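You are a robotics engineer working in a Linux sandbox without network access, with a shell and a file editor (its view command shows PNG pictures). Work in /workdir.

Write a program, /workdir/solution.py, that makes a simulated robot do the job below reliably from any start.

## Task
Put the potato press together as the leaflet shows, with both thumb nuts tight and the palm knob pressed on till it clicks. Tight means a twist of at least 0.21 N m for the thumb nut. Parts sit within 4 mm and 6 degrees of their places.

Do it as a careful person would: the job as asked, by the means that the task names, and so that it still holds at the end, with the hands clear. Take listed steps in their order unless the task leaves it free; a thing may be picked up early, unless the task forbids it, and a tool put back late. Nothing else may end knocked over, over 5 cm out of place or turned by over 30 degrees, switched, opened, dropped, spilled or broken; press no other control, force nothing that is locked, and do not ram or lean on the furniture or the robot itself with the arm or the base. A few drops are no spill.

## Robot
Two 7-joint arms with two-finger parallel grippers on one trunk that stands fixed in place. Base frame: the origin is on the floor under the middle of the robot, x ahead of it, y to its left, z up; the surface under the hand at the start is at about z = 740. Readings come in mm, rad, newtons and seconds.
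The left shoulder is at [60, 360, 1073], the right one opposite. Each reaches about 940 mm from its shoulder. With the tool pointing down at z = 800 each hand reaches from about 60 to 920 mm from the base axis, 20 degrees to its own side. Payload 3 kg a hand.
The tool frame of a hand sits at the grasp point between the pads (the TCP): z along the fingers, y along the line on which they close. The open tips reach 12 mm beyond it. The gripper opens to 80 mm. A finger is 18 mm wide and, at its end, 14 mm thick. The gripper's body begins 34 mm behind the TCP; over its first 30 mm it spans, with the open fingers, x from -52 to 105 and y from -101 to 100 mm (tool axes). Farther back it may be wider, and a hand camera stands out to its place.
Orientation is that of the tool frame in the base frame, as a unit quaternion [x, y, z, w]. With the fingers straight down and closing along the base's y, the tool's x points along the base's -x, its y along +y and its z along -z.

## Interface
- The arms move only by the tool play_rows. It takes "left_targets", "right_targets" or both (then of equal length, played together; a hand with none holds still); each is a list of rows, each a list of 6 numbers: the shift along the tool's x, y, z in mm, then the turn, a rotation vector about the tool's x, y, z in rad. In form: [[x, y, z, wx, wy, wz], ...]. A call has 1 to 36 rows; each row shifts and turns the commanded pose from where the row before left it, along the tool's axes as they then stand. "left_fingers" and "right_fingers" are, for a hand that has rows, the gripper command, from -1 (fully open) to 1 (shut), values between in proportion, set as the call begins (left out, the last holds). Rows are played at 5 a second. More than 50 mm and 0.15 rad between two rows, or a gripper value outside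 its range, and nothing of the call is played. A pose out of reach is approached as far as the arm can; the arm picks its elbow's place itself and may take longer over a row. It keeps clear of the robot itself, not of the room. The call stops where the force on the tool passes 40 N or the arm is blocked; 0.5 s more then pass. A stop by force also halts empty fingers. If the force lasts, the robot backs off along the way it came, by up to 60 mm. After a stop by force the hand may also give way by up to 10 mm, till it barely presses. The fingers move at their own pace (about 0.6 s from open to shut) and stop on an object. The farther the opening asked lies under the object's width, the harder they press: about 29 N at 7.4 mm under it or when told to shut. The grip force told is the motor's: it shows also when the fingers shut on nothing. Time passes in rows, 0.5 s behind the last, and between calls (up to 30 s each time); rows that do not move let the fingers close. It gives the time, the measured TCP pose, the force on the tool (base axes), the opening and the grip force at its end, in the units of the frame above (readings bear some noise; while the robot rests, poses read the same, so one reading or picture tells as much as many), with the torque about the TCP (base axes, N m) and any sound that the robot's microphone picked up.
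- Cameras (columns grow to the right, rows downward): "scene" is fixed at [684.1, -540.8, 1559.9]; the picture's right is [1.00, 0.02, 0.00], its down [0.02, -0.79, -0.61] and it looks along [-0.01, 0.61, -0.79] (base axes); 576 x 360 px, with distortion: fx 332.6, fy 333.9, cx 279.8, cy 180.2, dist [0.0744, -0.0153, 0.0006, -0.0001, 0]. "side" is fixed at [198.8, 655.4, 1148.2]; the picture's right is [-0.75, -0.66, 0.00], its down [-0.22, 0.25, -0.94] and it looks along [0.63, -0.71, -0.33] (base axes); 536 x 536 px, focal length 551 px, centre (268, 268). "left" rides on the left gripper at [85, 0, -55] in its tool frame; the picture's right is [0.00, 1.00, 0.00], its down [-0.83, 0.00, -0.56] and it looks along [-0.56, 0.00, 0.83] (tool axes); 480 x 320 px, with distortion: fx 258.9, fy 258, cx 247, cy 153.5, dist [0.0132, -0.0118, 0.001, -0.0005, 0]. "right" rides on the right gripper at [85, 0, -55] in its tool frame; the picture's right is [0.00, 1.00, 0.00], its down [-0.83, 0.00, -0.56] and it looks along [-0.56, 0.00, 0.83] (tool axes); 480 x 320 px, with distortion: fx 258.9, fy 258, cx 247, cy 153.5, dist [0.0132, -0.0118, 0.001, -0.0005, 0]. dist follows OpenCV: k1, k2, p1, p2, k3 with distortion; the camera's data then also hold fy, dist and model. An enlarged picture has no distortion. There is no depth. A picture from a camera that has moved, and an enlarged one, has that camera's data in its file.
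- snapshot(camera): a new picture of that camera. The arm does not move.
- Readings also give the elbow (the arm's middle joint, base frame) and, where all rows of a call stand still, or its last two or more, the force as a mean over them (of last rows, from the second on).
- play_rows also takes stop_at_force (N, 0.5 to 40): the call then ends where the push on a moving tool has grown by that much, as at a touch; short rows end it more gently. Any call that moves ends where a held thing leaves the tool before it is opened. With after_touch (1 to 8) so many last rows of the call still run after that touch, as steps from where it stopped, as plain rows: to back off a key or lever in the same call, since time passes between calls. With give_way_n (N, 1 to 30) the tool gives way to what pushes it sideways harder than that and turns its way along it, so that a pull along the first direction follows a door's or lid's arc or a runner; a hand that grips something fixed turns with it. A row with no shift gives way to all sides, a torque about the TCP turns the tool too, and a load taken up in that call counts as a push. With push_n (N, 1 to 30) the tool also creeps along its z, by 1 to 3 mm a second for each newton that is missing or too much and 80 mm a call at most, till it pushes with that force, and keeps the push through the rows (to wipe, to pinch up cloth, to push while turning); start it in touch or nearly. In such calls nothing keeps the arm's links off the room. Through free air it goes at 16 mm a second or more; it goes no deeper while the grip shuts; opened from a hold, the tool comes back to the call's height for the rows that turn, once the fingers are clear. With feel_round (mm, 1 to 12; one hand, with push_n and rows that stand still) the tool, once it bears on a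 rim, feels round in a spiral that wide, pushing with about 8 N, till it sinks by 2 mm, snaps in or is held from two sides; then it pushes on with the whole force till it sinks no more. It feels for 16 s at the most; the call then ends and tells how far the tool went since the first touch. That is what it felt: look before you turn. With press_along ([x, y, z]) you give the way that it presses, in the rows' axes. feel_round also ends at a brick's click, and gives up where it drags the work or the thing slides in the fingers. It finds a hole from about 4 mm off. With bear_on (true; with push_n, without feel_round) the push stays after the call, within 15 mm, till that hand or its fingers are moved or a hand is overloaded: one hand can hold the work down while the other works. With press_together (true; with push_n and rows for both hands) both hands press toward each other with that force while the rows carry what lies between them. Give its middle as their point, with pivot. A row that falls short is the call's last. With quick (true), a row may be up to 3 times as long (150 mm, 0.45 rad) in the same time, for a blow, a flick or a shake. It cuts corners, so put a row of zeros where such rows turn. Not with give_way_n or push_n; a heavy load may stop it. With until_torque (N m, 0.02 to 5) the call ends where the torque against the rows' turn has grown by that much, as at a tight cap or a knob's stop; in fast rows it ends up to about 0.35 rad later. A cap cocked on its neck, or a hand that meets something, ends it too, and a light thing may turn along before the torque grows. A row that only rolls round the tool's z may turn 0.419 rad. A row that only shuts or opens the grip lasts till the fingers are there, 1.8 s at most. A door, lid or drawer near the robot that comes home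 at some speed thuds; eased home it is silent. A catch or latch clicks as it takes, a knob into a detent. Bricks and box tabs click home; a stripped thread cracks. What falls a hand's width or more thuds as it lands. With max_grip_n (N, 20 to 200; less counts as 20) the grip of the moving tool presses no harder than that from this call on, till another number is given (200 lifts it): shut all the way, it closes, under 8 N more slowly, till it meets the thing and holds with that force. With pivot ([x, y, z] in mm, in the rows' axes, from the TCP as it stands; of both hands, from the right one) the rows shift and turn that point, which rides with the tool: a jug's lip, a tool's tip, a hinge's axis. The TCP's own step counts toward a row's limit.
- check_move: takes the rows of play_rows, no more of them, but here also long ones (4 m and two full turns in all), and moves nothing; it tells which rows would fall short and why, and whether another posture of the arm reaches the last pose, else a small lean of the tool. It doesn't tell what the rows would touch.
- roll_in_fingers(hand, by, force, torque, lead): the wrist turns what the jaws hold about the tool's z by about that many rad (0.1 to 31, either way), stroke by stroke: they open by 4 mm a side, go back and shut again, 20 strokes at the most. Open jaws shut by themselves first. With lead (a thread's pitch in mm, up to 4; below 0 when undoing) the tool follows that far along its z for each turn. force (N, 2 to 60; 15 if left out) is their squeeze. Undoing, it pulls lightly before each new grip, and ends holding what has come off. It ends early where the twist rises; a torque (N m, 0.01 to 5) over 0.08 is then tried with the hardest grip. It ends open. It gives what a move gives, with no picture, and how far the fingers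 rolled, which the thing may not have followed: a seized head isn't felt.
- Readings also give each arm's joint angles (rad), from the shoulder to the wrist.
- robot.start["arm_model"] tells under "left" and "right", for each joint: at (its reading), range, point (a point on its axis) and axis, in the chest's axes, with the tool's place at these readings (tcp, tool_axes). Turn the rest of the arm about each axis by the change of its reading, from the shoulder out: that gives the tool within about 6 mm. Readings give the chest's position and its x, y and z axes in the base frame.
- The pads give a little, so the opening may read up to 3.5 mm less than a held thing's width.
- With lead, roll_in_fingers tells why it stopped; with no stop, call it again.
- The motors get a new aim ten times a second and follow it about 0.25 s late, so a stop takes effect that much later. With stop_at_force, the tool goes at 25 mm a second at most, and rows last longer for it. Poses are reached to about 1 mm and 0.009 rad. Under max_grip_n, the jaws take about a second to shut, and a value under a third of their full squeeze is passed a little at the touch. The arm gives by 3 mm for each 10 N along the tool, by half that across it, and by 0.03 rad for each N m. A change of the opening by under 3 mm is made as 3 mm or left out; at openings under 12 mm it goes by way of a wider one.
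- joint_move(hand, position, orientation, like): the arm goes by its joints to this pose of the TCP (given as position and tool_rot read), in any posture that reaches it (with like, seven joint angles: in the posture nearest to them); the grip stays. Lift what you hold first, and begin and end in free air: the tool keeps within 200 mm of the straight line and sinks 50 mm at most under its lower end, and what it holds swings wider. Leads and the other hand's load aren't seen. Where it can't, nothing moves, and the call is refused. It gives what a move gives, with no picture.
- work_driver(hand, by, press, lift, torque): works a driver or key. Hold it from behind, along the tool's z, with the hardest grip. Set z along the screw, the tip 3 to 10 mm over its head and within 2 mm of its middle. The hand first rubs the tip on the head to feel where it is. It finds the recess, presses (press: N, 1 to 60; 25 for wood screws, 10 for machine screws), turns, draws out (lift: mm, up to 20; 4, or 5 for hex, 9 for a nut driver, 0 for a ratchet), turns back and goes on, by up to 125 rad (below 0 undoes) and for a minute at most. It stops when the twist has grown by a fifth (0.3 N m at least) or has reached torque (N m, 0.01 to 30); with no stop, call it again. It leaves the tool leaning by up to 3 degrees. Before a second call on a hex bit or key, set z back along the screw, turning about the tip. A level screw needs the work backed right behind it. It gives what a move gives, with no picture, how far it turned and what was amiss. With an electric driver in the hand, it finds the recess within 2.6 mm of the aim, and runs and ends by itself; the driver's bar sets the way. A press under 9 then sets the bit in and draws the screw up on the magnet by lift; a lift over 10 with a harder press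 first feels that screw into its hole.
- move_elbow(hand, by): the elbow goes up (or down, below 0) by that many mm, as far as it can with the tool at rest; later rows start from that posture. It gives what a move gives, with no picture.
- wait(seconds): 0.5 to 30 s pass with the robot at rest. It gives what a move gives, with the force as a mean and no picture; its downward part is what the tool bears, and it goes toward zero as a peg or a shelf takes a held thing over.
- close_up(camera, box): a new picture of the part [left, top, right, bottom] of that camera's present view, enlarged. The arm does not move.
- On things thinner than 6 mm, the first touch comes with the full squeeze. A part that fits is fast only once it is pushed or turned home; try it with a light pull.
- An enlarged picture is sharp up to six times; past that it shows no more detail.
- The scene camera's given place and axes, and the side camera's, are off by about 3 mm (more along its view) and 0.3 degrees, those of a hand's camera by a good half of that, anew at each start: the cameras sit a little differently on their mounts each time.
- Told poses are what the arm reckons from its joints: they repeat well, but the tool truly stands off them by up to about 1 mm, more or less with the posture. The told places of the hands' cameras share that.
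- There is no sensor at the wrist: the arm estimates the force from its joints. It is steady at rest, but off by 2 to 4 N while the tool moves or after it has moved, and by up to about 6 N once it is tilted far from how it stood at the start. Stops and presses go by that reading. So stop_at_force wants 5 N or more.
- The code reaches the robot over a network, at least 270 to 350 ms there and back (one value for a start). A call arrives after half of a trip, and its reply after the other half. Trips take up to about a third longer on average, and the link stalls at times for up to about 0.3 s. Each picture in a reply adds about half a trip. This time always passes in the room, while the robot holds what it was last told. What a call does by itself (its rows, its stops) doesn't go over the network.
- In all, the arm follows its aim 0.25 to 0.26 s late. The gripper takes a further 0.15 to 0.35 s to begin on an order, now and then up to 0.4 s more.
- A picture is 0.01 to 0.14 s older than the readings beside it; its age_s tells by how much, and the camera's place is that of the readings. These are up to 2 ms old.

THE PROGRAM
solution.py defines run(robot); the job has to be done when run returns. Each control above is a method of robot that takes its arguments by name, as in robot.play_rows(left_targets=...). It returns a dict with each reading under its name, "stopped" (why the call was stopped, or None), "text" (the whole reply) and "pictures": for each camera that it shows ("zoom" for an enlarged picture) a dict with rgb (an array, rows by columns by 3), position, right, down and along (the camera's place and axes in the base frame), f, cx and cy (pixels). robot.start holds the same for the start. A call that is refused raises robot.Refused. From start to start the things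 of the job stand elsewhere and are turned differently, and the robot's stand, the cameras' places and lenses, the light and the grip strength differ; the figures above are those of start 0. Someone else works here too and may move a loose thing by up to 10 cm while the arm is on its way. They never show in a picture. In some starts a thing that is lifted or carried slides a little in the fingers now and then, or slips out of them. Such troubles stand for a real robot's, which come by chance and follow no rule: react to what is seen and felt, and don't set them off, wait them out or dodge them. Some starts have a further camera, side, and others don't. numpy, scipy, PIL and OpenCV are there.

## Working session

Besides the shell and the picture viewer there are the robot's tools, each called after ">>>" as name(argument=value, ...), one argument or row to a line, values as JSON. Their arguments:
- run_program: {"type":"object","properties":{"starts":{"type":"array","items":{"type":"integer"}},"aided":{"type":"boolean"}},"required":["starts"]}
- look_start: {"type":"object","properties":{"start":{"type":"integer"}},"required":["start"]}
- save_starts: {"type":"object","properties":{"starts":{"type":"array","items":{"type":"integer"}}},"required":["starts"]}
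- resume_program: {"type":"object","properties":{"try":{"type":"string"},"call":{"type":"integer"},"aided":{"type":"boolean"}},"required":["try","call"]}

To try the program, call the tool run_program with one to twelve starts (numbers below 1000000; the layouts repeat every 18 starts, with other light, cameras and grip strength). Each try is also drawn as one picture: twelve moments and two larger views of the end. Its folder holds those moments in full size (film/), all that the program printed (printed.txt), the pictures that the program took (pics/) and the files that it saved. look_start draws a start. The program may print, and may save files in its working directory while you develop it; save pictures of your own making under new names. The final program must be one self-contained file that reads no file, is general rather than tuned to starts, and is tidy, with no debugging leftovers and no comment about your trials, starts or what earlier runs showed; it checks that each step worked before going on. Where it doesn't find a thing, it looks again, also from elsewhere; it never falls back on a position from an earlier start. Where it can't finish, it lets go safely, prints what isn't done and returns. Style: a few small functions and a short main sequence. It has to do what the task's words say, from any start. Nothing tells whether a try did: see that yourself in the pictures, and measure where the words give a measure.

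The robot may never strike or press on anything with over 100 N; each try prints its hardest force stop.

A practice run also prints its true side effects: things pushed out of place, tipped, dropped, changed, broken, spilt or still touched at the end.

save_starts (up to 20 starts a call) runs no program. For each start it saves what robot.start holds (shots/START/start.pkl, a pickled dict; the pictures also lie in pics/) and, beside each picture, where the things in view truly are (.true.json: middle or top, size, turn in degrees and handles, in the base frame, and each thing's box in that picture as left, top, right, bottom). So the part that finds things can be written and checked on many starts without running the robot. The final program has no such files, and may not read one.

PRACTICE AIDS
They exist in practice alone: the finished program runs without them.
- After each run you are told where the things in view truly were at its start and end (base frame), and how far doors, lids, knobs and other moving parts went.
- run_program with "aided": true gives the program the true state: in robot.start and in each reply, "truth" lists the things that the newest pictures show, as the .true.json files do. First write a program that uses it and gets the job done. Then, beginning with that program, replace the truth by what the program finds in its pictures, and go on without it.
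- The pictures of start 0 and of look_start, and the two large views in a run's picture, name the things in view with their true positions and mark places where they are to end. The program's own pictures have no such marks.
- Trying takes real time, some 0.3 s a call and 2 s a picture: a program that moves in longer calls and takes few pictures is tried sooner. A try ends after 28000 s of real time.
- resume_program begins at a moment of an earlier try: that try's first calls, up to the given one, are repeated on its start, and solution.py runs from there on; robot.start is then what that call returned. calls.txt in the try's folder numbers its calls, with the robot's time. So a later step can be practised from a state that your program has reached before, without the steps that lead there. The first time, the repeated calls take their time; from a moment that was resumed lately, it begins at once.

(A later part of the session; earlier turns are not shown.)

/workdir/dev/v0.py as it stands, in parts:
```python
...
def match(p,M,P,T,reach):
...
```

>>> run_program(
  starts=[19,20,21,23,24,25,26,35],
  aided=true,
)

```text
start 19: the program ran to its end; ended at 903 s after 285 calls; force stops 0; side effects: none; picture: runs/039_start19/film.png
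truly, at the start (base frame, mm): press base middle [755.0, -21.0, 825.0], turned -91.0 degrees; mash cup middle [569.0, 308.0, 759.0], turned -147.0 degrees; spacer sleeve middle [745.0, 125.0, 761.0], turned 110.0 degrees; spacer sleeve middle [648.0, 314.0, 761.0], turned 87.0 degrees; hopper cradle middle [612.0, -2.0, 746.0], turned -88.0 degrees; ricing disc middle [625.0, 163.0, 761.0], turned -126.0 degrees; hopper tube middle [769.0, 227.0, 770.0], turned 149.0 degrees; press plunger middle [525.0, -69.0, 797.0], turned 82.0 degrees; bridge bar middle [566.0, -239.0, 746.0], turned -142.0 degrees; buffer ring middle [837.0, -299.0, 744.0], turned 155.0 degrees; thumb nut middle [705.0, -162.0, 747.0], turned 43.0 degrees; thumb nut middle [691.0, -251.0, 747.0], turned -152.0 degrees; palm knob middle [778.0, -240.0, 752.0], turned 86.0 degrees; disc rest middle [625.0, 163.0, 750.0], turned -126.0 degrees; rack rod middle [695.0, 413.0, 762.0], turned 0.0 degrees; rack rod middle [695.0, 446.0, 762.0], turned 0.0 degrees
truly, at the end (base frame, mm): press base middle [755.0, -21.0, 825.0], turned -91.0 degrees; mash cup middle [755.0, -21.0, 769.0], turned 161.0 degrees; spacer sleeve middle [756.0, 49.0, 777.0], turned 129.0 degrees; spacer sleeve middle [753.0, -91.0, 777.0], turned 66.0 degrees; hopper cradle middle [755.0, -20.0, 804.0], turned -91.0 degrees; ricing disc middle [745.0, -7.0, 811.0], turned -141.0 degrees; hopper tube middle [769.0, 227.0, 770.0], turned 149.0 degrees; press plunger middle [525.0, -69.0, 797.0], turned 82.0 degrees; bridge bar middle [566.0, -239.0, 746.0], turned -142.0 degrees; buffer ring middle [837.0, -299.0, 744.0], turned 155.0 degrees; thumb nut middle [705.0, -162.0, 747.0], turned 43.0 degrees; thumb nut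 middle [691.0, -251.0, 747.0], turned -152.0 degrees; palm knob middle [778.0, -240.0, 752.0], turned 86.0 degrees; press leaflet middle [930.0, -22.0, 873.0], turned -92.0 degrees; rack rod middle [695.0, 413.0, 762.0], turned 0.0 degrees; rack rod middle [695.0, 446.0, 762.0], turned 0.0 degrees

start 20: the program ran to its end; ended at 2042 s after 634 calls; force stops 0; side effects: none; picture: runs/039_start20/film.png
truly, at the start (base frame, mm): press base middle [764.0, -66.0, 825.0], turned -93.0 degrees; mash cup middle [704.0, 145.0, 759.0], turned -137.0 degrees; spacer sleeve middle [555.0, 169.0, 761.0], turned 85.0 degrees; spacer sleeve middle [590.0, 337.0, 761.0], turned -8.0 degrees; hopper cradle middle [643.0, -5.0, 746.0], turned -84.0 degrees; ricing disc middle [636.0, 274.0, 761.0], turned -89.0 degrees; hopper tube middle [775.0, 275.0, 770.0], turned -105.0 degrees; press plunger middle [864.0, 259.0, 797.0], turned -65.0 degrees; bridge bar middle [555.0, -97.0, 746.0], turned -92.0 degrees; buffer ring middle [633.0, -225.0, 744.0], turned 39.0 degrees; thumb nut middle [620.0, -318.0, 747.0], turned -5.0 degrees; thumb nut middle [702.0, -214.0, 747.0], turned -65.0 degrees; palm knob middle [733.0, -304.0, 752.0], turned 96.0 degrees; disc rest middle [636.0, 274.0, 750.0], turned -89.0 degrees; rack rod middle [695.0, 413.0, 762.0], turned 0.0 degrees; rack rod middle [695.0, 446.0, 762.0], turned 0.0 degrees
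truly, at the end (base frame, mm): press base middle [764.0, -66.0, 825.0], turned -93.0 degrees; mash cup middle [763.0, -67.0, 769.0], turned -135.0 degrees; spacer sleeve middle [761.0, -136.0, 777.0], turned 87.0 degrees; spacer sleeve middle [767.0, 4.0, 777.0], turned -26.0 degrees; hopper cradle middle [764.0, -66.0, 804.0], turned 88.0 degrees; ricing disc middle [764.0, -66.0, 802.0], turned -132.0 degrees; hopper tube middle [776.0, -40.0, 840.0], turned -142.0 degrees; press plunger middle [864.0, 259.0, 797.0], turned -65.0 degrees; bridge bar middle [541.0, 120.0, 746.0], turned -90.0 degrees; buffer ring middle [633.0, -225.0, 744.0], turned 39.0 degrees; thumb nut middle [620.0, -318.0, 747.0], turned -5.0 degrees; thumb nut middle [702.0, -214.0, 747.0], turned -65.0 degrees; palm knob middle [733.0, -304.0, 752.0], turned 96.0 degrees; disc rest middle [636.0, 274.0, 750.0], turned -89.0 degrees; rack rod middle [695.0, 413.0, 762.0], turned 0.0 degrees; rack rod middle [695.0, 446.0, 762.0], turned 0.0 degrees

start 21: the simulator could not run this start; take another

start 23: the program ran to its end; ended at 1177 s after 303 calls; force stops 0; side effects: none; picture: runs/039_start23/film.png
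truly, at the start (base frame, mm): press base middle [769.0, -42.0, 825.0], turned -90.0 degrees; mash cup middle [596.0, 198.0, 759.0], turned -158.0 degrees; spacer sleeve middle [802.0, 277.0, 761.0], turned 6.0 degrees; spacer sleeve middle [932.0, 257.0, 761.0], turned 95.0 degrees; hopper cradle middle [570.0, 78.0, 746.0], turned -178.0 degrees; ricing disc middle [680.0, 250.0, 761.0], turned -90.0 degrees; hopper tube middle [555.0, 330.0, 770.0], turned 93.0 degrees; press plunger middle [757.0, 200.0, 797.0], turned -166.0 degrees; bridge bar middle [570.0, -112.0, 746.0], turned -53.0 degrees; buffer ring middle [735.0, -182.0, 744.0], turned -94.0 degrees; thumb nut middle [707.0, -339.0, 747.0], turned 156.0 degrees; thumb nut middle [618.0, -356.0, 747.0], turned -82.0 degrees; palm knob middle [708.0, -248.0, 752.0], turned -168.0 degrees; disc rest middle [680.0, 250.0, 750.0], turned -90.0 degrees; rack rod middle [695.0, 413.0, 762.0], turned 0.0 degrees; rack rod middle [695.0, 446.0, 762.0], turned 0.0 degrees
truly, at the end (base frame, mm): press base middle [769.0, -42.0, 825.0], turned -90.0 degrees; mash cup middle [596.0, 198.0, 759.0], turned -158.0 degrees; spacer sleeve middle [760.0, -93.0, 777.0], turned 38.0 degrees; spacer sleeve middle [768.0, -113.0, 777.0], turned 68.0 degrees; hopper cradle middle [570.0, 78.0, 746.0], turned -178.0 degrees; ricing disc middle [680.0, 250.0, 761.0], turned -90.0 degrees; hopper tube middle [555.0, 330.0, 770.0], turned 93.0 degrees; press plunger middle [757.0, 200.0, 797.0], turned -166.0 degrees; bridge bar middle [570.0, -112.0, 746.0], turned -53.0 degrees; buffer ring middle [735.0, -182.0, 744.0], turned -94.0 degrees; thumb nut middle [707.0, -339.0, 747.0], turned 156.0 degrees; thumb nut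 middle [618.0, -356.0, 747.0], turned -82.0 degrees; palm knob middle [708.0, -248.0, 752.0], turned -168.0 degrees; rack rod middle [695.0, 413.0, 762.0], turned 0.0 degrees; rack rod middle [695.0, 446.0, 762.0], turned 0.0 degrees; rack rod middle [695.0, 479.0, 762.0], turned 0.0 degrees

start 24: the program ran to its end; ended at 1287 s after 434 calls; force stops 0; side effects: none; picture: runs/039_start24/film.png
truly, at the start (base frame, mm): press base middle [764.0, -7.0, 825.0], turned -87.0 degrees; mash cup middle [801.0, 302.0, 759.0], turned -77.0 degrees; spacer sleeve middle [598.0, 257.0, 761.0], turned -115.0 degrees; spacer sleeve middle [648.0, 283.0, 761.0], turned 49.0 degrees; hopper cradle middle [638.0, 5.0, 746.0], turned -88.0 degrees; ricing disc middle [711.0, 258.0, 761.0], turned -87.0 degrees; hopper tube middle [760.0, 154.0, 770.0], turned -131.0 degrees; press plunger middle [631.0, 154.0, 797.0], turned -102.0 degrees; bridge bar middle [539.0, 23.0, 746.0], turned 71.0 degrees; buffer ring middle [648.0, -341.0, 744.0], turned -81.0 degrees; thumb nut middle [812.0, -330.0, 747.0], turned -7.0 degrees; thumb nut middle [600.0, -228.0, 747.0], turned 131.0 degrees; palm knob middle [708.0, -303.0, 752.0], turned 35.0 degrees; disc rest middle [711.0, 258.0, 750.0], turned -87.0 degrees; rack rod middle [695.0, 413.0, 762.0], turned 0.0 degrees; rack rod middle [695.0, 446.0, 762.0], turned 0.0 degrees
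truly, at the end (base frame, mm): press base middle [764.0, -7.0, 825.0], turned -87.0 degrees; mash cup middle [764.0, -7.0, 769.0], turned -114.0 degrees; spacer sleeve middle [768.0, -77.0, 777.0], turned 7.0 degrees; spacer sleeve middle [761.0, 63.0, 777.0], turned 41.0 degrees; hopper cradle middle [765.0, -7.0, 804.0], turned -87.0 degrees; ricing disc middle [764.0, -7.0, 802.0], turned -120.0 degrees; hopper tube middle [765.0, -8.0, 833.0], turned -147.0 degrees; press plunger middle [763.0, -8.0, 861.0], turned -114.0 degrees; bridge bar middle [764.0, -8.0, 892.0], turned 93.0 degrees; buffer ring middle [764.0, -8.0, 902.0], turned -58.0 degrees; thumb nut middle [761.0, 63.0, 905.0], turned 15.0 degrees; thumb nut middle [768.0, -77.0, 905.0], turned 121.0 degrees; palm knob middle [763.0, -8.0, 920.0], turned 53.0 degrees; rack rod middle [695.0, 413.0, 762.0], turned 0.0 degrees; rack rod middle [695.0, 446.0, 762.0], turned 0.0 degrees; rack rod middle [695.0, 479.0, 762.0], turned 0.0 degrees

start 25: the program ran to its end; ended at 1508 s after 476 calls; force stops 0; side effects: none; picture: runs/039_start25/film.png
truly, at the start (base frame, mm): press base middle [757.0, 72.0, 825.0], turned -86.0 degrees; mash cup middle [730.0, 267.0, 759.0], turned -76.0 degrees; spacer sleeve middle [592.0, -54.0, 761.0], turned 8.0 degrees; spacer sleeve middle [545.0, 304.0, 761.0], turned 13.0 degrees; hopper cradle middle [637.0, 80.0, 746.0], turned -90.0 degrees; ricing disc middle [689.0, 398.0, 761.0], turned -92.0 degrees; hopper tube middle [847.0, 361.0, 770.0], turned 13.0 degrees; press plunger middle [597.0, 393.0, 797.0], turned 32.0 degrees; bridge bar middle [551.0, 88.0, 746.0], turned -99.0 degrees; buffer ring middle [772.0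, -246.0, 744.0], turned -101.0 degrees; thumb nut middle [695.0, -193.0, 747.0], turned 117.0 degrees; thumb nut middle [693.0, -104.0, 747.0], turned -9.0 degrees; palm knob middle [547.0, -229.0, 752.0], turned -31.0 degrees; disc rest middle [689.0, 398.0, 750.0], turned -92.0 degrees; rack rod middle [695.0, 513.0, 762.0], turned 0.0 degrees; rack rod middle [695.0, 546.0, 762.0], turned 0.0 degrees
truly, at the end (base frame, mm): press base middle [757.0, 72.0, 825.0], turned -86.0 degrees; mash cup middle [757.0, 73.0, 769.0], turned -112.0 degrees; spacer sleeve middle [762.0, 3.0, 777.0], turned 15.0 degrees; spacer sleeve middle [751.0, 142.0, 777.0], turned 4.0 degrees; hopper cradle middle [757.0, 72.0, 804.0], turned -87.0 degrees; ricing disc middle [751.0, 102.0, 811.0], turned -107.0 degrees; hopper tube middle [847.0, 361.0, 770.0], turned 13.0 degrees; press plunger middle [597.0, 393.0, 797.0], turned 32.0 degrees; bridge bar middle [551.0, 88.0, 746.0], turned -99.0 degrees; buffer ring middle [772.0, -246.0, 744.0], turned -101.0 degrees; thumb nut middle [695.0, -193.0, 747.0], turned 117.0 degrees; thumb nut middle [693.0, -104.0, 747.0], turned -9.0 degrees; palm knob middle [547.0, -229.0, 752.0], turned -31.0 degrees; press leaflet middle [935.0, 77.0, 873.0], turned -90.0 degrees; disc rest middle [689.0, 398.0, 750.0], turned -92.0 degrees; rack rod middle [695.0, 513.0, 762.0], turned 0.0 degrees

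start 26: the program ran to its end; ended at 1638 s after 476 calls; force stops 0; side effects: none; picture: runs/039_start26/film.png
truly, at the start (base frame, mm): press base middle [764.0, -27.0, 825.0], turned -92.0 degrees; mash cup middle [766.0, 339.0, 759.0], turned 117.0 degrees; spacer sleeve middle [734.0, 237.0, 761.0], turned 115.0 degrees; spacer sleeve middle [634.0, 202.0, 761.0], turned -72.0 degrees; hopper cradle middle [632.0, 36.0, 746.0], turned -98.0 degrees; ricing disc middle [574.0, 251.0, 761.0], turned -89.0 degrees; hopper tube middle [862.0, 306.0, 770.0], turned -168.0 degrees; press plunger middle [628.0, 337.0, 797.0], turned -87.0 degrees; bridge bar middle [533.0, -26.0, 746.0], turned 83.0 degrees; buffer ring middle [587.0, -101.0, 744.0], turned -91.0 degrees; thumb nut middle [661.0, -336.0, 747.0], turned -149.0 degrees; thumb nut middle [549.0, -309.0, 747.0], turned -109.0 degrees; palm knob middle [745.0, 143.0, 752.0], turned -91.0 degrees; disc rest middle [574.0, 251.0, 750.0], turned -89.0 degrees; rack rod middle [695.0, 413.0, 762.0], turned 0.0 degrees; rack rod middle [695.0, 446.0, 762.0], turned 0.0 degrees
truly, at the end (base frame, mm): press base middle [764.0, -27.0, 825.0], turned -92.0 degrees; mash cup middle [764.0, -26.0, 769.0], turned 65.0 degrees; spacer sleeve middle [766.0, 43.0, 777.0], turned 98.0 degrees; spacer sleeve middle [761.0, -96.0, 777.0], turned -98.0 degrees; hopper cradle middle [763.0, -27.0, 804.0], turned -92.0 degrees; ricing disc middle [763.0, -26.0, 802.0], turned -116.0 degrees; hopper tube middle [831.0, -67.0, 782.0], turned -2.0 degrees; press plunger middle [808.0, -113.0, 766.0], turned 175.0 degrees; bridge bar middle [533.0, -26.0, 746.0], turned 83.0 degrees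; buffer ring middle [587.0, -101.0, 744.0], turned -91.0 degrees; thumb nut middle [661.0, -336.0, 747.0], turned -149.0 degrees; thumb nut middle [549.0, -309.0, 747.0], turned -109.0 degrees; palm knob middle [745.0, 143.0, 752.0], turned -91.0 degrees; disc rest middle [574.0, 251.0, 750.0], turned -89.0 degrees; rack rod middle [695.0, 413.0, 762.0], turned 0.0 degrees; rack rod middle [695.0, 446.0, 762.0], turned 0.0 degrees

start 35: the program ran to its end; ended at 1939 s after 603 calls; force stops 0; side effects: none; picture: runs/039_start35/film.png
truly, at the start (base frame, mm): press base middle [756.0, -10.0, 825.0], turned -91.0 degrees; mash cup middle [643.0, 184.0, 759.0], turned -95.0 degrees; spacer sleeve middle [657.0, 369.0, 761.0], turned -68.0 degrees; spacer sleeve middle [706.0, 355.0, 761.0], turned 137.0 degrees; hopper cradle middle [640.0, 23.0, 746.0], turned -92.0 degrees; ricing disc middle [677.0, 279.0, 761.0], turned -74.0 degrees; hopper tube middle [586.0, 299.0, 770.0], turned -106.0 degrees; press plunger middle [761.0, 282.0, 797.0], turned -1.0 degrees; bridge bar middle [549.0, 105.0, 746.0], turned -103.0 degrees; buffer ring middle [621.0, -270.0, 744.0], turned 62.0 degrees; thumb nut middle [704.0, -280.0, 747.0], turned 110.0 degrees; thumb nut middle [775.0, -165.0, 747.0], turned -151.0 degrees; palm knob middle [607.0, -109.0, 752.0], turned 15.0 degrees; disc rest middle [677.0, 279.0, 750.0], turned -74.0 degrees; rack rod middle [695.0, 463.0, 762.0], turned 0.0 degrees; rack rod middle [695.0, 496.0, 762.0], turned 0.0 degrees
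truly, at the end (base frame, mm): press base middle [755.0, -10.0, 825.0], turned -91.0 degrees; mash cup middle [755.0, -11.0, 769.0], turned -121.0 degrees; spacer sleeve middle [756.0, 60.0, 777.0], turned -114.0 degrees; spacer sleeve middle [755.0, -80.0, 777.0], turned 110.0 degrees; hopper cradle middle [755.0, -11.0, 804.0], turned -91.0 degrees; ricing disc middle [754.0, -10.0, 802.0], turned -94.0 degrees; hopper tube middle [754.0, -10.0, 833.0], turned -147.0 degrees; press plunger middle [754.0, -11.0, 861.0], turned -38.0 degrees; bridge bar middle [754.0, -10.0, 892.0], turned -91.0 degrees; buffer ring middle [754.0, -11.0, 902.0], turned 76.0 degrees; thumb nut middle [754.0, -80.0, 905.0], turned 35.0 degrees; thumb nut middle [756.0, 60.0, 905.0], turned -161.0 degrees; palm knob middle [754.0, -11.0, 920.0], turned 15.0 degrees; rack rod middle [695.0, 463.0, 762.0], turned 0.0 degrees; rack rod middle [695.0, 496.0, 762.0], turned 0.0 degrees; rack rod middle [695.0, 529.0, 762.0], turned 0.0 degrees
```

```bash
cd /workdir && cp final_b.py solution.py && for d in runs/039_*; do echo "== $d"; grep -v '^ *$' $d/printed.txt | awk '/^[a-z]+ [a-z]+ -?[0-9]+ time/ {step=$2 " " $3; next} /INJECTED|drag|^the |^no |^there|Error|!! truth|aside|taken|Not fitted|is put together|on base|leaning|straightened/ { if (step!="") {print " [" step "]"; step=""}; sub(/^ +/,""); sub(/the (left|right) arm was stopped: /,""); if ($0!="injected") print "    " substr($0,1,130) }' | head -48; done
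```

```text
== runs/039_start19
 [disc 0]
    INJECTED drop at row 10 [719.  25. 939.]
    !! truth [('disc', [745.0, -7.0, 811.0], 0)]
    on base [ 0.  -1.  66.1] 0.52 #29 true [-11.0, 14.0] z 4 tilt 0
    no hand can take the ricing disc
    !! truth [('disc', [745.0, -7.0, 811.0], 0)]
    on base [-0.1 -0.7 66.6] 0.52 #30 true [-11.0, 14.0] z 3 tilt 0
    leaning [-0.5 -0.8 63. ] 8.0 0.56 #31 true [-11.0, 14.0] z 7 tilt 0
    the ricing disc is not to be seen
    !! truth [('disc', [745.0, -7.0, 811.0], 0)]
    on base [-0.  -0.9 66.4] 0.51 #36 true [-11.0, 14.0] z 4 tilt 0
    leaning [-0.6 -0.8 62.2] 8.0 0.53 #37 true [-11.0, 14.0] z 8 tilt 0
    the ricing disc is not to be seen
    !! truth [('disc', [745.0, -7.0, 811.0], 0)]
    on base [ 0.1 -0.9 66.3] 0.51 #40 true [-11.0, 14.0] z 4 tilt 0
    leaning [-0.3 -0.9 63.1] 6.0 0.54 #41 true [-11.0, 14.0] z 7 tilt 0
    the ricing disc is not to be seen
    !! truth [('disc', [745.0, -7.0, 811.0], 0)]
    if _nt[k] > 4: raise SystemError('enough')
    SystemError: enough
== runs/039_start20
 [sleeve -70]
    the spacer sleeve is not where it was
    !! truth [('sleeve', [577.0, 77.0, 761.0], 0)]
    INJECTED drop at row 13 [ 728. -100.  964.]
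    !! truth [('sleeve', [585.0, -154.0, 751.0], 90)]
    on base [-72.2   1.6 151.1] 0.12 #8 true [-175.0, -15.0] z -154 tilt 90
    leaning [-68.8  -2.5 -12.7] 6.0 0.27 #9 true [-179.0, -19.0] z 10 tilt 90
    aside bridge bar
    stopped in row 8 (right hand): the held thing left the tool; the commanded pose is now the measured one
    !! truth [('sleeve', [564.0, -93.0, 751.0], 90)]
    taken 21.1 [3.2, 0.3, 0.0] [1.8, -0.3, -0.8] #28 true [-1.0, 20.0] z -13 tilt 90
 [tube 0]
    INJECTED drop at row 16 [766. -23. 987.]
    !! truth [('tube', [776.0, -40.0, 840.0], 2)]
    on base [-0.3 -0.2 65.4] 0.04 #71 true [11.0, 27.0] z 4 tilt 2
    leaning [  3.4 -10.9  28.8] 25.0 0.26 #72 true [-0.0, 24.0] z 40 tilt 2
    the hopper tube is not to be seen
    !! truth [('tube', [776.0, -40.0, 840.0], 2)]
    on base [-0.4 -0.4 65.2] 0.04 #85 true [11.0, 27.0] z 4 tilt 2
    leaning [  8.5 -11.5  28. ] 26.0 0.27 #86 true [-1.0, 19.0] z 41 tilt 2
    the hopper tube is not to be seen
    !! truth [('tube', [776.0, -40.0, 840.0], 2)]
    on base [-0.3 -0.2 65.2] 0.04 #101 true [11.0, 27.0] z 4 tilt 2
    leaning [  6.  -15.4  30.7] 30.0 0.28 #102 true [-5.0, 21.0] z 39 tilt 2
    the hopper tube is not to be seen
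    !! truth [('tube', [776.0, -40.0, 840.0], 2)]
    on base [-0.2 -0.2 65.7] 0.04 #117 true [11.0, 27.0] z 4 tilt 2
    leaning [  2.8 -14.9  32.2] 28.0 0.25 #118 true [-4.0, 25.0] z 37 tilt 2
    the hopper tube is not to be seen
    !! truth [('tube', [776.0, -40.0, 840.0], 2)]
    if _nt[k] > 4: raise SystemError('enough')
    SystemError: enough
== runs/039_start21
 [sleeve 70]
    stopped in row 10 (left hand): the held thing left the tool; the commanded pose is now the measured one
    !! truth [('sleeve', [664.0, -78.0, 772.0], 0)]
 [cup 0]
    INJECTED drop at row 9 [751. 109. 965.]
    !! truth [('cup', [746.0, 94.0, 768.0], 23)]
    on base [-0.2  0.1  7.2] 0.06 #27 true [-20.0, 114.0] z -8 tilt 23
    leaning [ -1.6  -2.2 -17.9] 10.0 0.56 #28 true [-22.0, 116.0] z 17 tilt 23
 [cradle 0]
    stopped in row 5 (right hand): the held thing left the tool; the commanded pose is now the measured one
    !! truth [('cradle', [636.0, -8.0, 746.0], 0)]
    stopped in row 18 (right hand): the held thing left the tool; the commanded pose is now the measured one
    !! truth [('cradle', [671.0, -71.0, 756.0], 173)]
== runs/039_start23
 [sleeve -70]
    INJECTED drop at row 17 [771. -49. 976.]
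    !! truth [('sleeve', [760.0, -93.0, 777.0], 0), ('tube', [555.0, 330.0, 770.0], 0)]
    on base [-68.6  -1.4 145.1] 0.12 #5 true [-10.0, 17.0] z -129 tilt 0
    leaning [-78.6   4.3   1.1] 40.0 0.3 #6 true [-4.0, 27.0] z 15 tilt 0
 [sleeve 70]
    the spacer sleeve is not to be seen
    !! truth [('sleeve', [760.0, -93.0, 777.0], 0)]
    the spacer sleeve is not to be seen
    !! truth [('sleeve', [760.0, -93.0, 777.0], 0)]
    the spacer sleeve is not to be seen
    !! truth [('sleeve', [760.0, -93.0, 777.0], 0)]
    the spacer sleeve is not to be seen
    !! truth [('sleeve', [760.0, -93.0, 777.0], 0)]
    the spacer sleeve is not to be seen
    !! truth [('sleeve', [760.0, -93.0, 777.0], 0)]
    if _nt[k] > 4: raise SystemError('enough')
    SystemError: enough
== runs/039_start24
 [sleeve -70]
    INJECTED drop at row 16 [738. -19. 945.]
    !! truth [('sleeve', [731.0, -10.0, 767.0], 89)]
    on base [-69.7  -0.1  25.3] 0.11 #5 true [-38.0, 67.0] z -12 tilt 89
    leaning [-70.7  -3.9 -12.3] 7.0 0.29 #6 true [-41.0, 68.0] z 25 tilt 89
    taken 20.6 [-2.1, 0.7, 2.7] [-0.1, 1.1, -0.1] #12 true [1.0, 20.0] z -12 tilt 89
 [tube 0]
    INJECTED drop at row 12 [763.  35. 986.]
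    !! truth [('tube', [766.0, -7.0, 833.0], 0)]
    on base [ 0.1 -1.  62.6] 0.78 #48 true [1.0, 0.0] z 0 tilt 0
 [knob 0]
    The potato press is put together.
== runs/039_start25
 [sleeve 70]
    INJECTED drop at row 11 [692. 190. 912.]
    !! truth [('sleeve', [781.0, 254.0, 751.0], 90)]
    on base [ 70.4  -0.4 167.1] 0.02 #11 true [10.0, -140.0] z -151 tilt 0
    leaning [ 67.6  -6.4 -12. ] 10.0 0.38 #12 true [22.0, 113.0] z 7 tilt 90
    aside mash cup
    taken 20.8 [0.8, -2.0, 5.6] [-0.7, 0.0, -0.9] #25 true [0.0, -21.0] z -14 tilt 90
 [disc 0]
    INJECTED drop at row 14 [743. 140. 940.]
    !! truth [('disc', [751.0, 102.0, 811.0], 0)]
    on base [-0.8  1.  68. ] 0.44 #49 true [-5.0, 31.0] z 2 tilt 0
    leaning [-0.5  0.7 63.3] 16.0 0.56 #50 true [-5.0, 30.0] z 7 tilt 0
    the ricing disc is not to be seen
    !! truth [('disc', [751.0, 102.0, 811.0], 0)]
    on base [-0.8  0.5 67.4] 0.46 #56 true [-5.0, 31.0] z 2 tilt 0
    leaning [-0.6  0.7 63.3] 15.0 0.55 #57 true [-5.0, 30.0] z 6 tilt 0
    the ricing disc is not to be seen
    !! truth [('disc', [751.0, 102.0, 811.0], 0)]
    on base [-0.6  0.9 67.6] 0.44 #66 true [-5.0, 30.0] z 2 tilt 0
    leaning [-0.8  0.4 65.2] 6.0 0.55 #67 true [-5.0, 31.0] z 5 tilt 0
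    the ricing disc is not to be seen
    !! truth [('disc', [751.0, 102.0, 811.0], 0)]
    on base [-0.8  0.8 67.6] 0.44 #73 true [-5.0, 31.0] z 2 tilt 0
    leaning [-0.6  0.6 63.2] 15.0 0.55 #74 true [-5.0, 30.0] z 7 tilt 0
    the ricing disc is not to be seen
    !! truth [('disc', [751.0, 102.0, 811.0], 0)]
    if _nt[k] > 4: raise SystemError('enough')
    SystemError: enough
== runs/039_start26
 [tube 0]
    INJECTED drop at row 16 [776.  18. 986.]
    !! truth [('tube', [767.0, -21.0, 839.0], 12)]
    on base [ 0.3 -1.4 64.3] 0.5 #35 true [1.0, 5.0] z -3 tilt 12
 [plunger 0]
    INJECTED drop at row 19 [ 756.   -2. 1026.]
    !! truth [('tube', [831.0, -67.0, 782.0], 91), ('plunger', [808.0, -113.0, 766.0], 108)]
    on base [ 0.3  1.7 58.5] 0.09 #41 true [45.0, -87.0] z -85 tilt 108
    leaning [-1.4 -0.6 57.8] 32.0 0.3 #42 true [43.0, -85.0] z -84 tilt 108
    the press plunger is not to be seen
    !! truth [('tube', [831.0, -67.0, 782.0], 91), ('plunger', [808.0, -113.0, 766.0], 108)]
    on base [ 0.2  1.2 57.6] 0.07 #57 true [44.0, -87.0] z -84 tilt 108
    leaning [-1.3 -0.8 57.3] 33.0 0.29 #58 true [42.0, -85.0] z -84 tilt 108
    no hand can take the press plunger
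    !! truth [('tube', [831.0, -67.0, 782.0], 91), ('plunger', [808.0, -113.0, 766.0], 108)]
    the press plunger is not to be seen
    !! truth [('tube', [831.0, -67.0, 782.0], 91), ('plunger', [808.0, -113.0, 766.0], 108)]
    the press plunger is not to be seen
    !! truth [('tube', [831.0, -67.0, 782.0], 91), ('plunger', [808.0, -113.0, 766.0], 108)]
    if _nt[k] > 4: raise SystemError('enough')
    SystemError: enough
== runs/039_start35
 [plunger 0]
    INJECTED drop at row 14 [ 754.   23. 1026.]
    !! truth [('plunger', [764.0, -31.0, 870.0], 28)]
    on base [  0.4   0.3 113.1] 0.19 #41 true [9.0, -22.0] z -50 tilt 28
    leaning [ 0.8  3.3 89. ] 29.0 0.32 #42 true [12.0, -22.0] z -26 tilt 28
    the press plunger is not to be seen
    !! truth [('plunger', [764.0, -31.0, 870.0], 28)]
    on base [  0.7  -1.2 112.1] 0.16 #66 true [8.0, -22.0] z -49 tilt 28
    leaning [ 0.2  0.8 82.8] 28.0 0.48 #67 true [10.0, -21.0] z -20 tilt 28
    the press plunger is badly gripped
    !! truth [('plunger', [763.0, -31.0, 870.0], 28)]
    on base [ 7.000e-01 -1.000e-01  1.137e+02] 0.2 #71 true [9.0, -22.0] z -50 tilt 28
    leaning [ 0.8  0.8 81.5] 28.0 0.47 #72 true [10.0, -22.0] z -18 tilt 28
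    straightened [-0.8 -1.8 77.6] 0.4 [0.1, -0.8, 2.7] {'time': 1012.6}
    the press plunger stood askew
    !! truth [('plunger', [754.0, -10.0, 872.0], 0)]
    on base [-1.4  0.5 74. ] 0.53 #76 true [0.0, 1.0] z -1 tilt 1
 [nut -70]
    INJECTED drop at row 10 [ 744. -118.  940.]
    !! truth []
    on base [-70.2   0.4 153.8] 0.09 #90
    leaning [-65.7  -3.1 143.6] 21.0 0.21 #91
    taken 29.3 [-0.4, 0.1, 2.0] [0.6, 4.0, 0.3] #98 true [-0.0, 8.0] z -22 tilt 90
 [knob 0]
    The potato press is put together.
```

```bash
cd /workdir && python3 - <<'E'
import glob,re,collections
D=collections.defaultdict(list)
for f in sorted(glob.glob('runs/031_*/printed.txt')+glob.glob('runs/039_*/printed.txt')+glob.glob('runs/027_*/printed.txt')):
    step=None; cur=[]
    for l in open(f):
        m=re.match(r'^[a-z]+ ([a-z]+) -?\d+ time',l)
        if m: step=m.group(1)
        m=re.match(r'   check \[(.*?)\] (\S+) (\S+) #',l)
        if m: D[step].append(float(m.group(3)))
for k,v in D.items(): print(k,len(v),sorted(v)[:14],'median',sorted(v)[len(v)//2])
E
grep -v '^ *$' runs/039_start26/printed.txt | grep -A14 '^hopper tube' | cut -c1-200; grep -v '^ *$' runs/039_start23/printed.txt | sed -n 5,60p | cut -c1-190
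```

```text
sleeve 58 [0.72, 0.73, 0.77, 0.81, 0.81, 0.82, 0.82, 0.83, 0.83, 0.83, 0.84, 0.84, 0.84, 0.84] median 0.87
cup 27 [0.91, 0.91, 0.91, 0.91, 0.92, 0.92, 0.92, 0.92, 0.92, 0.92, 0.92, 0.93, 0.93, 0.93] median 0.93
cradle 26 [0.64, 0.66, 0.66, 0.66, 0.67, 0.68, 0.68, 0.68, 0.68, 0.69, 0.69, 0.69, 0.69, 0.7] median 0.7
disc 24 [0.97, 0.98, 0.98, 0.98, 0.98, 0.98, 0.98, 0.98, 0.99, 0.99, 0.99, 0.99, 0.99, 0.99] median 0.99
tube 24 [0.49, 0.56, 0.74, 0.75, 0.75, 0.75, 0.76, 0.76, 0.76, 0.76, 0.77, 0.77, 0.77, 0.77] median 0.77
plunger 23 [0.41, 0.42, 0.49, 0.49, 0.49, 0.5, 0.5, 0.51, 0.51, 0.51, 0.51, 0.51, 0.51, 0.52] median 0.51
bar 22 [0.77, 0.82, 0.83, 0.83, 0.84, 0.84, 0.84, 0.84, 0.84, 0.85, 0.85, 0.85, 0.85, 0.85] median 0.85
nut 44 [0.75, 0.76, 0.76, 0.76, 0.77, 0.77, 0.77, 0.77, 0.78, 0.78, 0.79, 0.79, 0.79, 0.79] median 0.8
ring 22 [0.83, 0.83, 0.83, 0.84, 0.84, 0.84, 0.84, 0.84, 0.85, 0.85, 0.86, 0.86, 0.86, 0.86] median 0.86
knob 22 [0.76, 0.78, 0.79, 0.8, 0.81, 0.81, 0.81, 0.82, 0.82, 0.82, 0.82, 0.83, 0.83, 0.83] median 0.83
hopper tube 0 time 324.6 call 133
   pick left [861.4 305.8 796.4] -20.0 tilt -18.0 cost 8.3
   seen [ 0.02 -0.02 -0.  ] 0.64 [ 0.   1.   0.   1.3  0.1  0.6 -0.4]
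   grip 59.2 34.6 [ 1.29 -0.18  0.34] 0.65 bias [ 0.1  0.1 -0.1] [ 0.   0.1 -0. ]
   INJECTED drop at row 16 [776.  18. 986.]
   HEARD thud time 353.2 call 144
the left arm was stopped: injected
   !! at 353.2 call 144 [('right', [430.0, -420.0, 1060.0], 80.0, {'time': 332.0}), ('left', [765.0, -21.0, 946.0], 69.2, {'stopped': 'injected', 'time': 353.2, 'heard': 'thud'})]
   !! truth [('tube', [767.0, -21.0, 839.0], 12)]
survey leaflet [840. -20.] 0.96 bar [534. -26.] 0.93 knob [746. 143.] 0.91 nut [ 550. -309.] 0.86 nut [ 662. -337.] 0.84 ring [ 588. -101.] 0.81 plunger [629. 337.] 0.66 rest [575. 251.] 0.00
   on base [ 0.3 -1.4 64.3] 0.5 #35 true [1.0, 5.0] z -3 tilt 12
   check [-0.3  0.9  4.7] 0.6 0.49 #36 true [2.0, 5.0] z -1 tilt 12
   check [-0.1 -1.1  2.4] 0.6 0.56 #37 true [2.0, 5.0] z -1 tilt 12
press plunger 0 time 439.4 call 179
   pick left [627.5 337.1 836.4] -20.0 tilt -18.0 cost 5.5
   pick left [800.9 280.  784.5] -55.0 tilt -30.0 cost 9.4
   seen [-0.74 -0.28 -0.  ] 0.82 [-0.3  0.9  0.5  1.6  0.2  0.4 -1.2]
   grip 21.1 41.6 [ 0.5   0.09 -0.12] 0.8 bias [ 1.   0.  -0.1] [ 0.1 -3.8  0. ]
   INJECTED drop at row 17 [771. -49. 976.]
   HEARD thud time 134.1 call 41
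the left arm was stopped: injected
   !! at 134.1 call 41 [('right', [429.0, -420.0, 1060.0], 80.0, {'time': 43.9}), ('left', [768.0, -99.0, 976.0], 31.0, {'stopped': 'injected', 'time': 134.1, 'heard': 'thud'})]
   !! truth [('sleeve', [760.0, -93.0, 777.0], 0), ('tube', [555.0, 330.0, 770.0], 0)]
survey leaflet [840. -21.] 0.95 bar [ 570. -112.] 0.94 knob [ 709. -248.] 0.87 nut [ 708. -339.] 0.83 cradle [571.  79.] 0.82 nut [ 618. -356.] 0.78 cup [596. 199.] 0.75 sleeve [933. 258.] 0
   on base [-68.6  -1.4 145.1] 0.12 #5 true [-10.0, 17.0] z -129 tilt 0
   leaning [-78.6   4.3   1.1] 40.0 0.3 #6 true [-4.0, 27.0] z 15 tilt 0
   examine [([486.0, 53.0, 750.0], 89, 0.36, 10), ([527.0, 53.0, 750.0], 90, 0.36, 14)] #8 true [275.0, -137.0] z 7 tilt 0
   backdrop 0.04 False
   examine [([485.0, 53.0, 750.0], 89, 0.34, -17), ([527.0, 53.0, 751.0], 91, 0.37, 36)] #11 true [275.0, -137.0] z 7 tilt 0
   backdrop 0.04 False
   examine [([710.0, 405.0, 751.0], 90, 0.27, -143), ([751.0, 405.0, 753.0], 90, 0.26, -168)] #14 true [220.0, -150.0] z -11 tilt 0
   backdrop 0.36 False
   examine [([555.0, 331.0, 740.0], 0, 0.72, 1666)] #16 true [-1.0, -1.0] z -0 tilt 0
   backdrop 0.32 True
   pick left [930.7 259.4 784.1] -35.0 tilt -42.0 cost 21.9
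   seen [-1.09 -0.66 -0.  ] 0.86 [ 0.1  1.3  0.1  0.9  0.7  0.4 -1.1]
   grip 20.8 42.0 [ 0.71  0.02 -0.26] 0.97 bias [-0. -0.  0.] [-0.1  0.2 -0. ]
   pick right [620. -20. 782.] 50.0 tilt -0.0 cost 5.6
   seen [ 1.87  0.75 -0.  ] 0.83 [ 0.4  0.7  0.2  1.8 -0.2  0.7 -0.2]
   grip 20.8 41.9 [ 1.1   0.42 -0.  ] 0.76 bias [-0.4 -0.   0.7] [-0.1 -0.9 -0. ]
   held [ 0.15  0.01 -0.18] [0.1 0.1 0. ] 0.8 20.8 #24 true [-2.0, 0.0] z 0 tilt 0
   base [769.79 -42.66 739.93] 89.52 0.03 0.78
   down [-68.6   0.4  99.1] [1.0, 3.0, 2.5] {'time': 420.6}
   let go {'time': 422.5}
   check [ 0.3 -1.6 -3.5] 0.7 0.73 #26 true [-1.0, -0.0] z 0 tilt 0
   check [-0.1  0.2 -1.3] 0.2 0.72 #27 true [-1.0, -0.0] z 0 tilt 0
spacer sleeve 70 time 432.9 call 130
the spacer sleeve is not to be seen
   !! at 432.9 call 130 [('right', [713.0, -133.0, 975.0], 80.0, {'time': 432.9}), ('left', [430.0, 420.0, 1060.0], 35.8, {'time': 392.9})]
   !! truth [('sleeve', [760.0, -93.0, 777.0], 0)]
survey leaflet [840. -21.] 0.95 bar [ 570. -112.] 0.94 knob [ 709. -248.] 0.87 nut [ 708. -339.] 0.83 cradle [571.  79.] 0.82 nut [ 618. -356.] 0.78 cup [596. 199.] 0.75 disc [680. 251.] 0.9
   examine [([485.0, 53.0, 752.0], 88, 0.26, -165), ([527.0, 44.0, 749.0], 90, 0.18, -308)] #29 true [275.0, -137.0] z 5 tilt 0
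   backdrop 0.03 False
   examine [([485.0, 53.0, 750.0], 89, 0.27, -135), ([527.0, 44.0, 750.0], 91, 0.19, -290)] #32 true [275.0, -137.0] z 5 tilt 0
   backdrop 0.04 False
   examine [([663.0, 405.0, 751.0], 85, 0.35, -6), ([620.0, 404.0, 755.0], 96, 0.35, 5)] #35 true [97.0, -501.0] z 6 tilt 0
   backdrop 0.4 False
the spacer sleeve is not to be seen
   !! at 594.8 call 169 [('right', [429.0, -420.0, 1060.0], 80.0, {'time': 460.8}), ('left', [582.0, 401.0, 976.0], 79.7, {'time': 594.8})]
   !! truth [('sleeve', [760.0, -93.0, 777.0], 0)]
survey leaflet [840. -21.] 0.95 bar [ 570. -112.] 0.94 knob [ 709. -248.] 0.87 nut [ 708. -339.] 0.83 cradle [571.  79.] 0.82 nut [ 618. -356.] 0.78 cup [596. 199.] 0.75 disc [680. 251.] 0.9
   examine [([494.0, -352.0, 749.0], 88, 0.28, -114), ([494.0, -394.0, 750.0], 92, 0.28, -114)] #37 true [273.0, 240.0] z 4 tilt 0
   backdrop 0.07 False
   examine [([527.0, 102.0, 749.0], 92, 0.4, 95), ([485.0, 100.0, 748.0], 88, 0.4, 95)] #40 true [233.0, -194.0] z 2 tilt 0
   backdrop 0.09 False
   examine [([621.0, 404.0, 754.0], 99, 0.34, -25), ([663.0, 407.0, 747.0], 81, 0.32, -75)] #43 true [139.0, -497.0] z 4 tilt 0
   backdrop 0.39 False
   examine [([664.0, 405.0, 750.0], 85, 0.35, -6), ([622.0, 404.0, 753.0], 97, 0.35, -8)] #45 true [97.0, -498.0] z 7 tilt 0
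   backdrop 0.42 False
the spacer sleeve is not to be seen
   !! at 784.8 call 219 [('right', [430.0, -420.0, 1060.0], 80.0, {'time': 725.9}), ('left', [583.0, 399.0, 975.0], 79.7, {'time': 784.8})]
```

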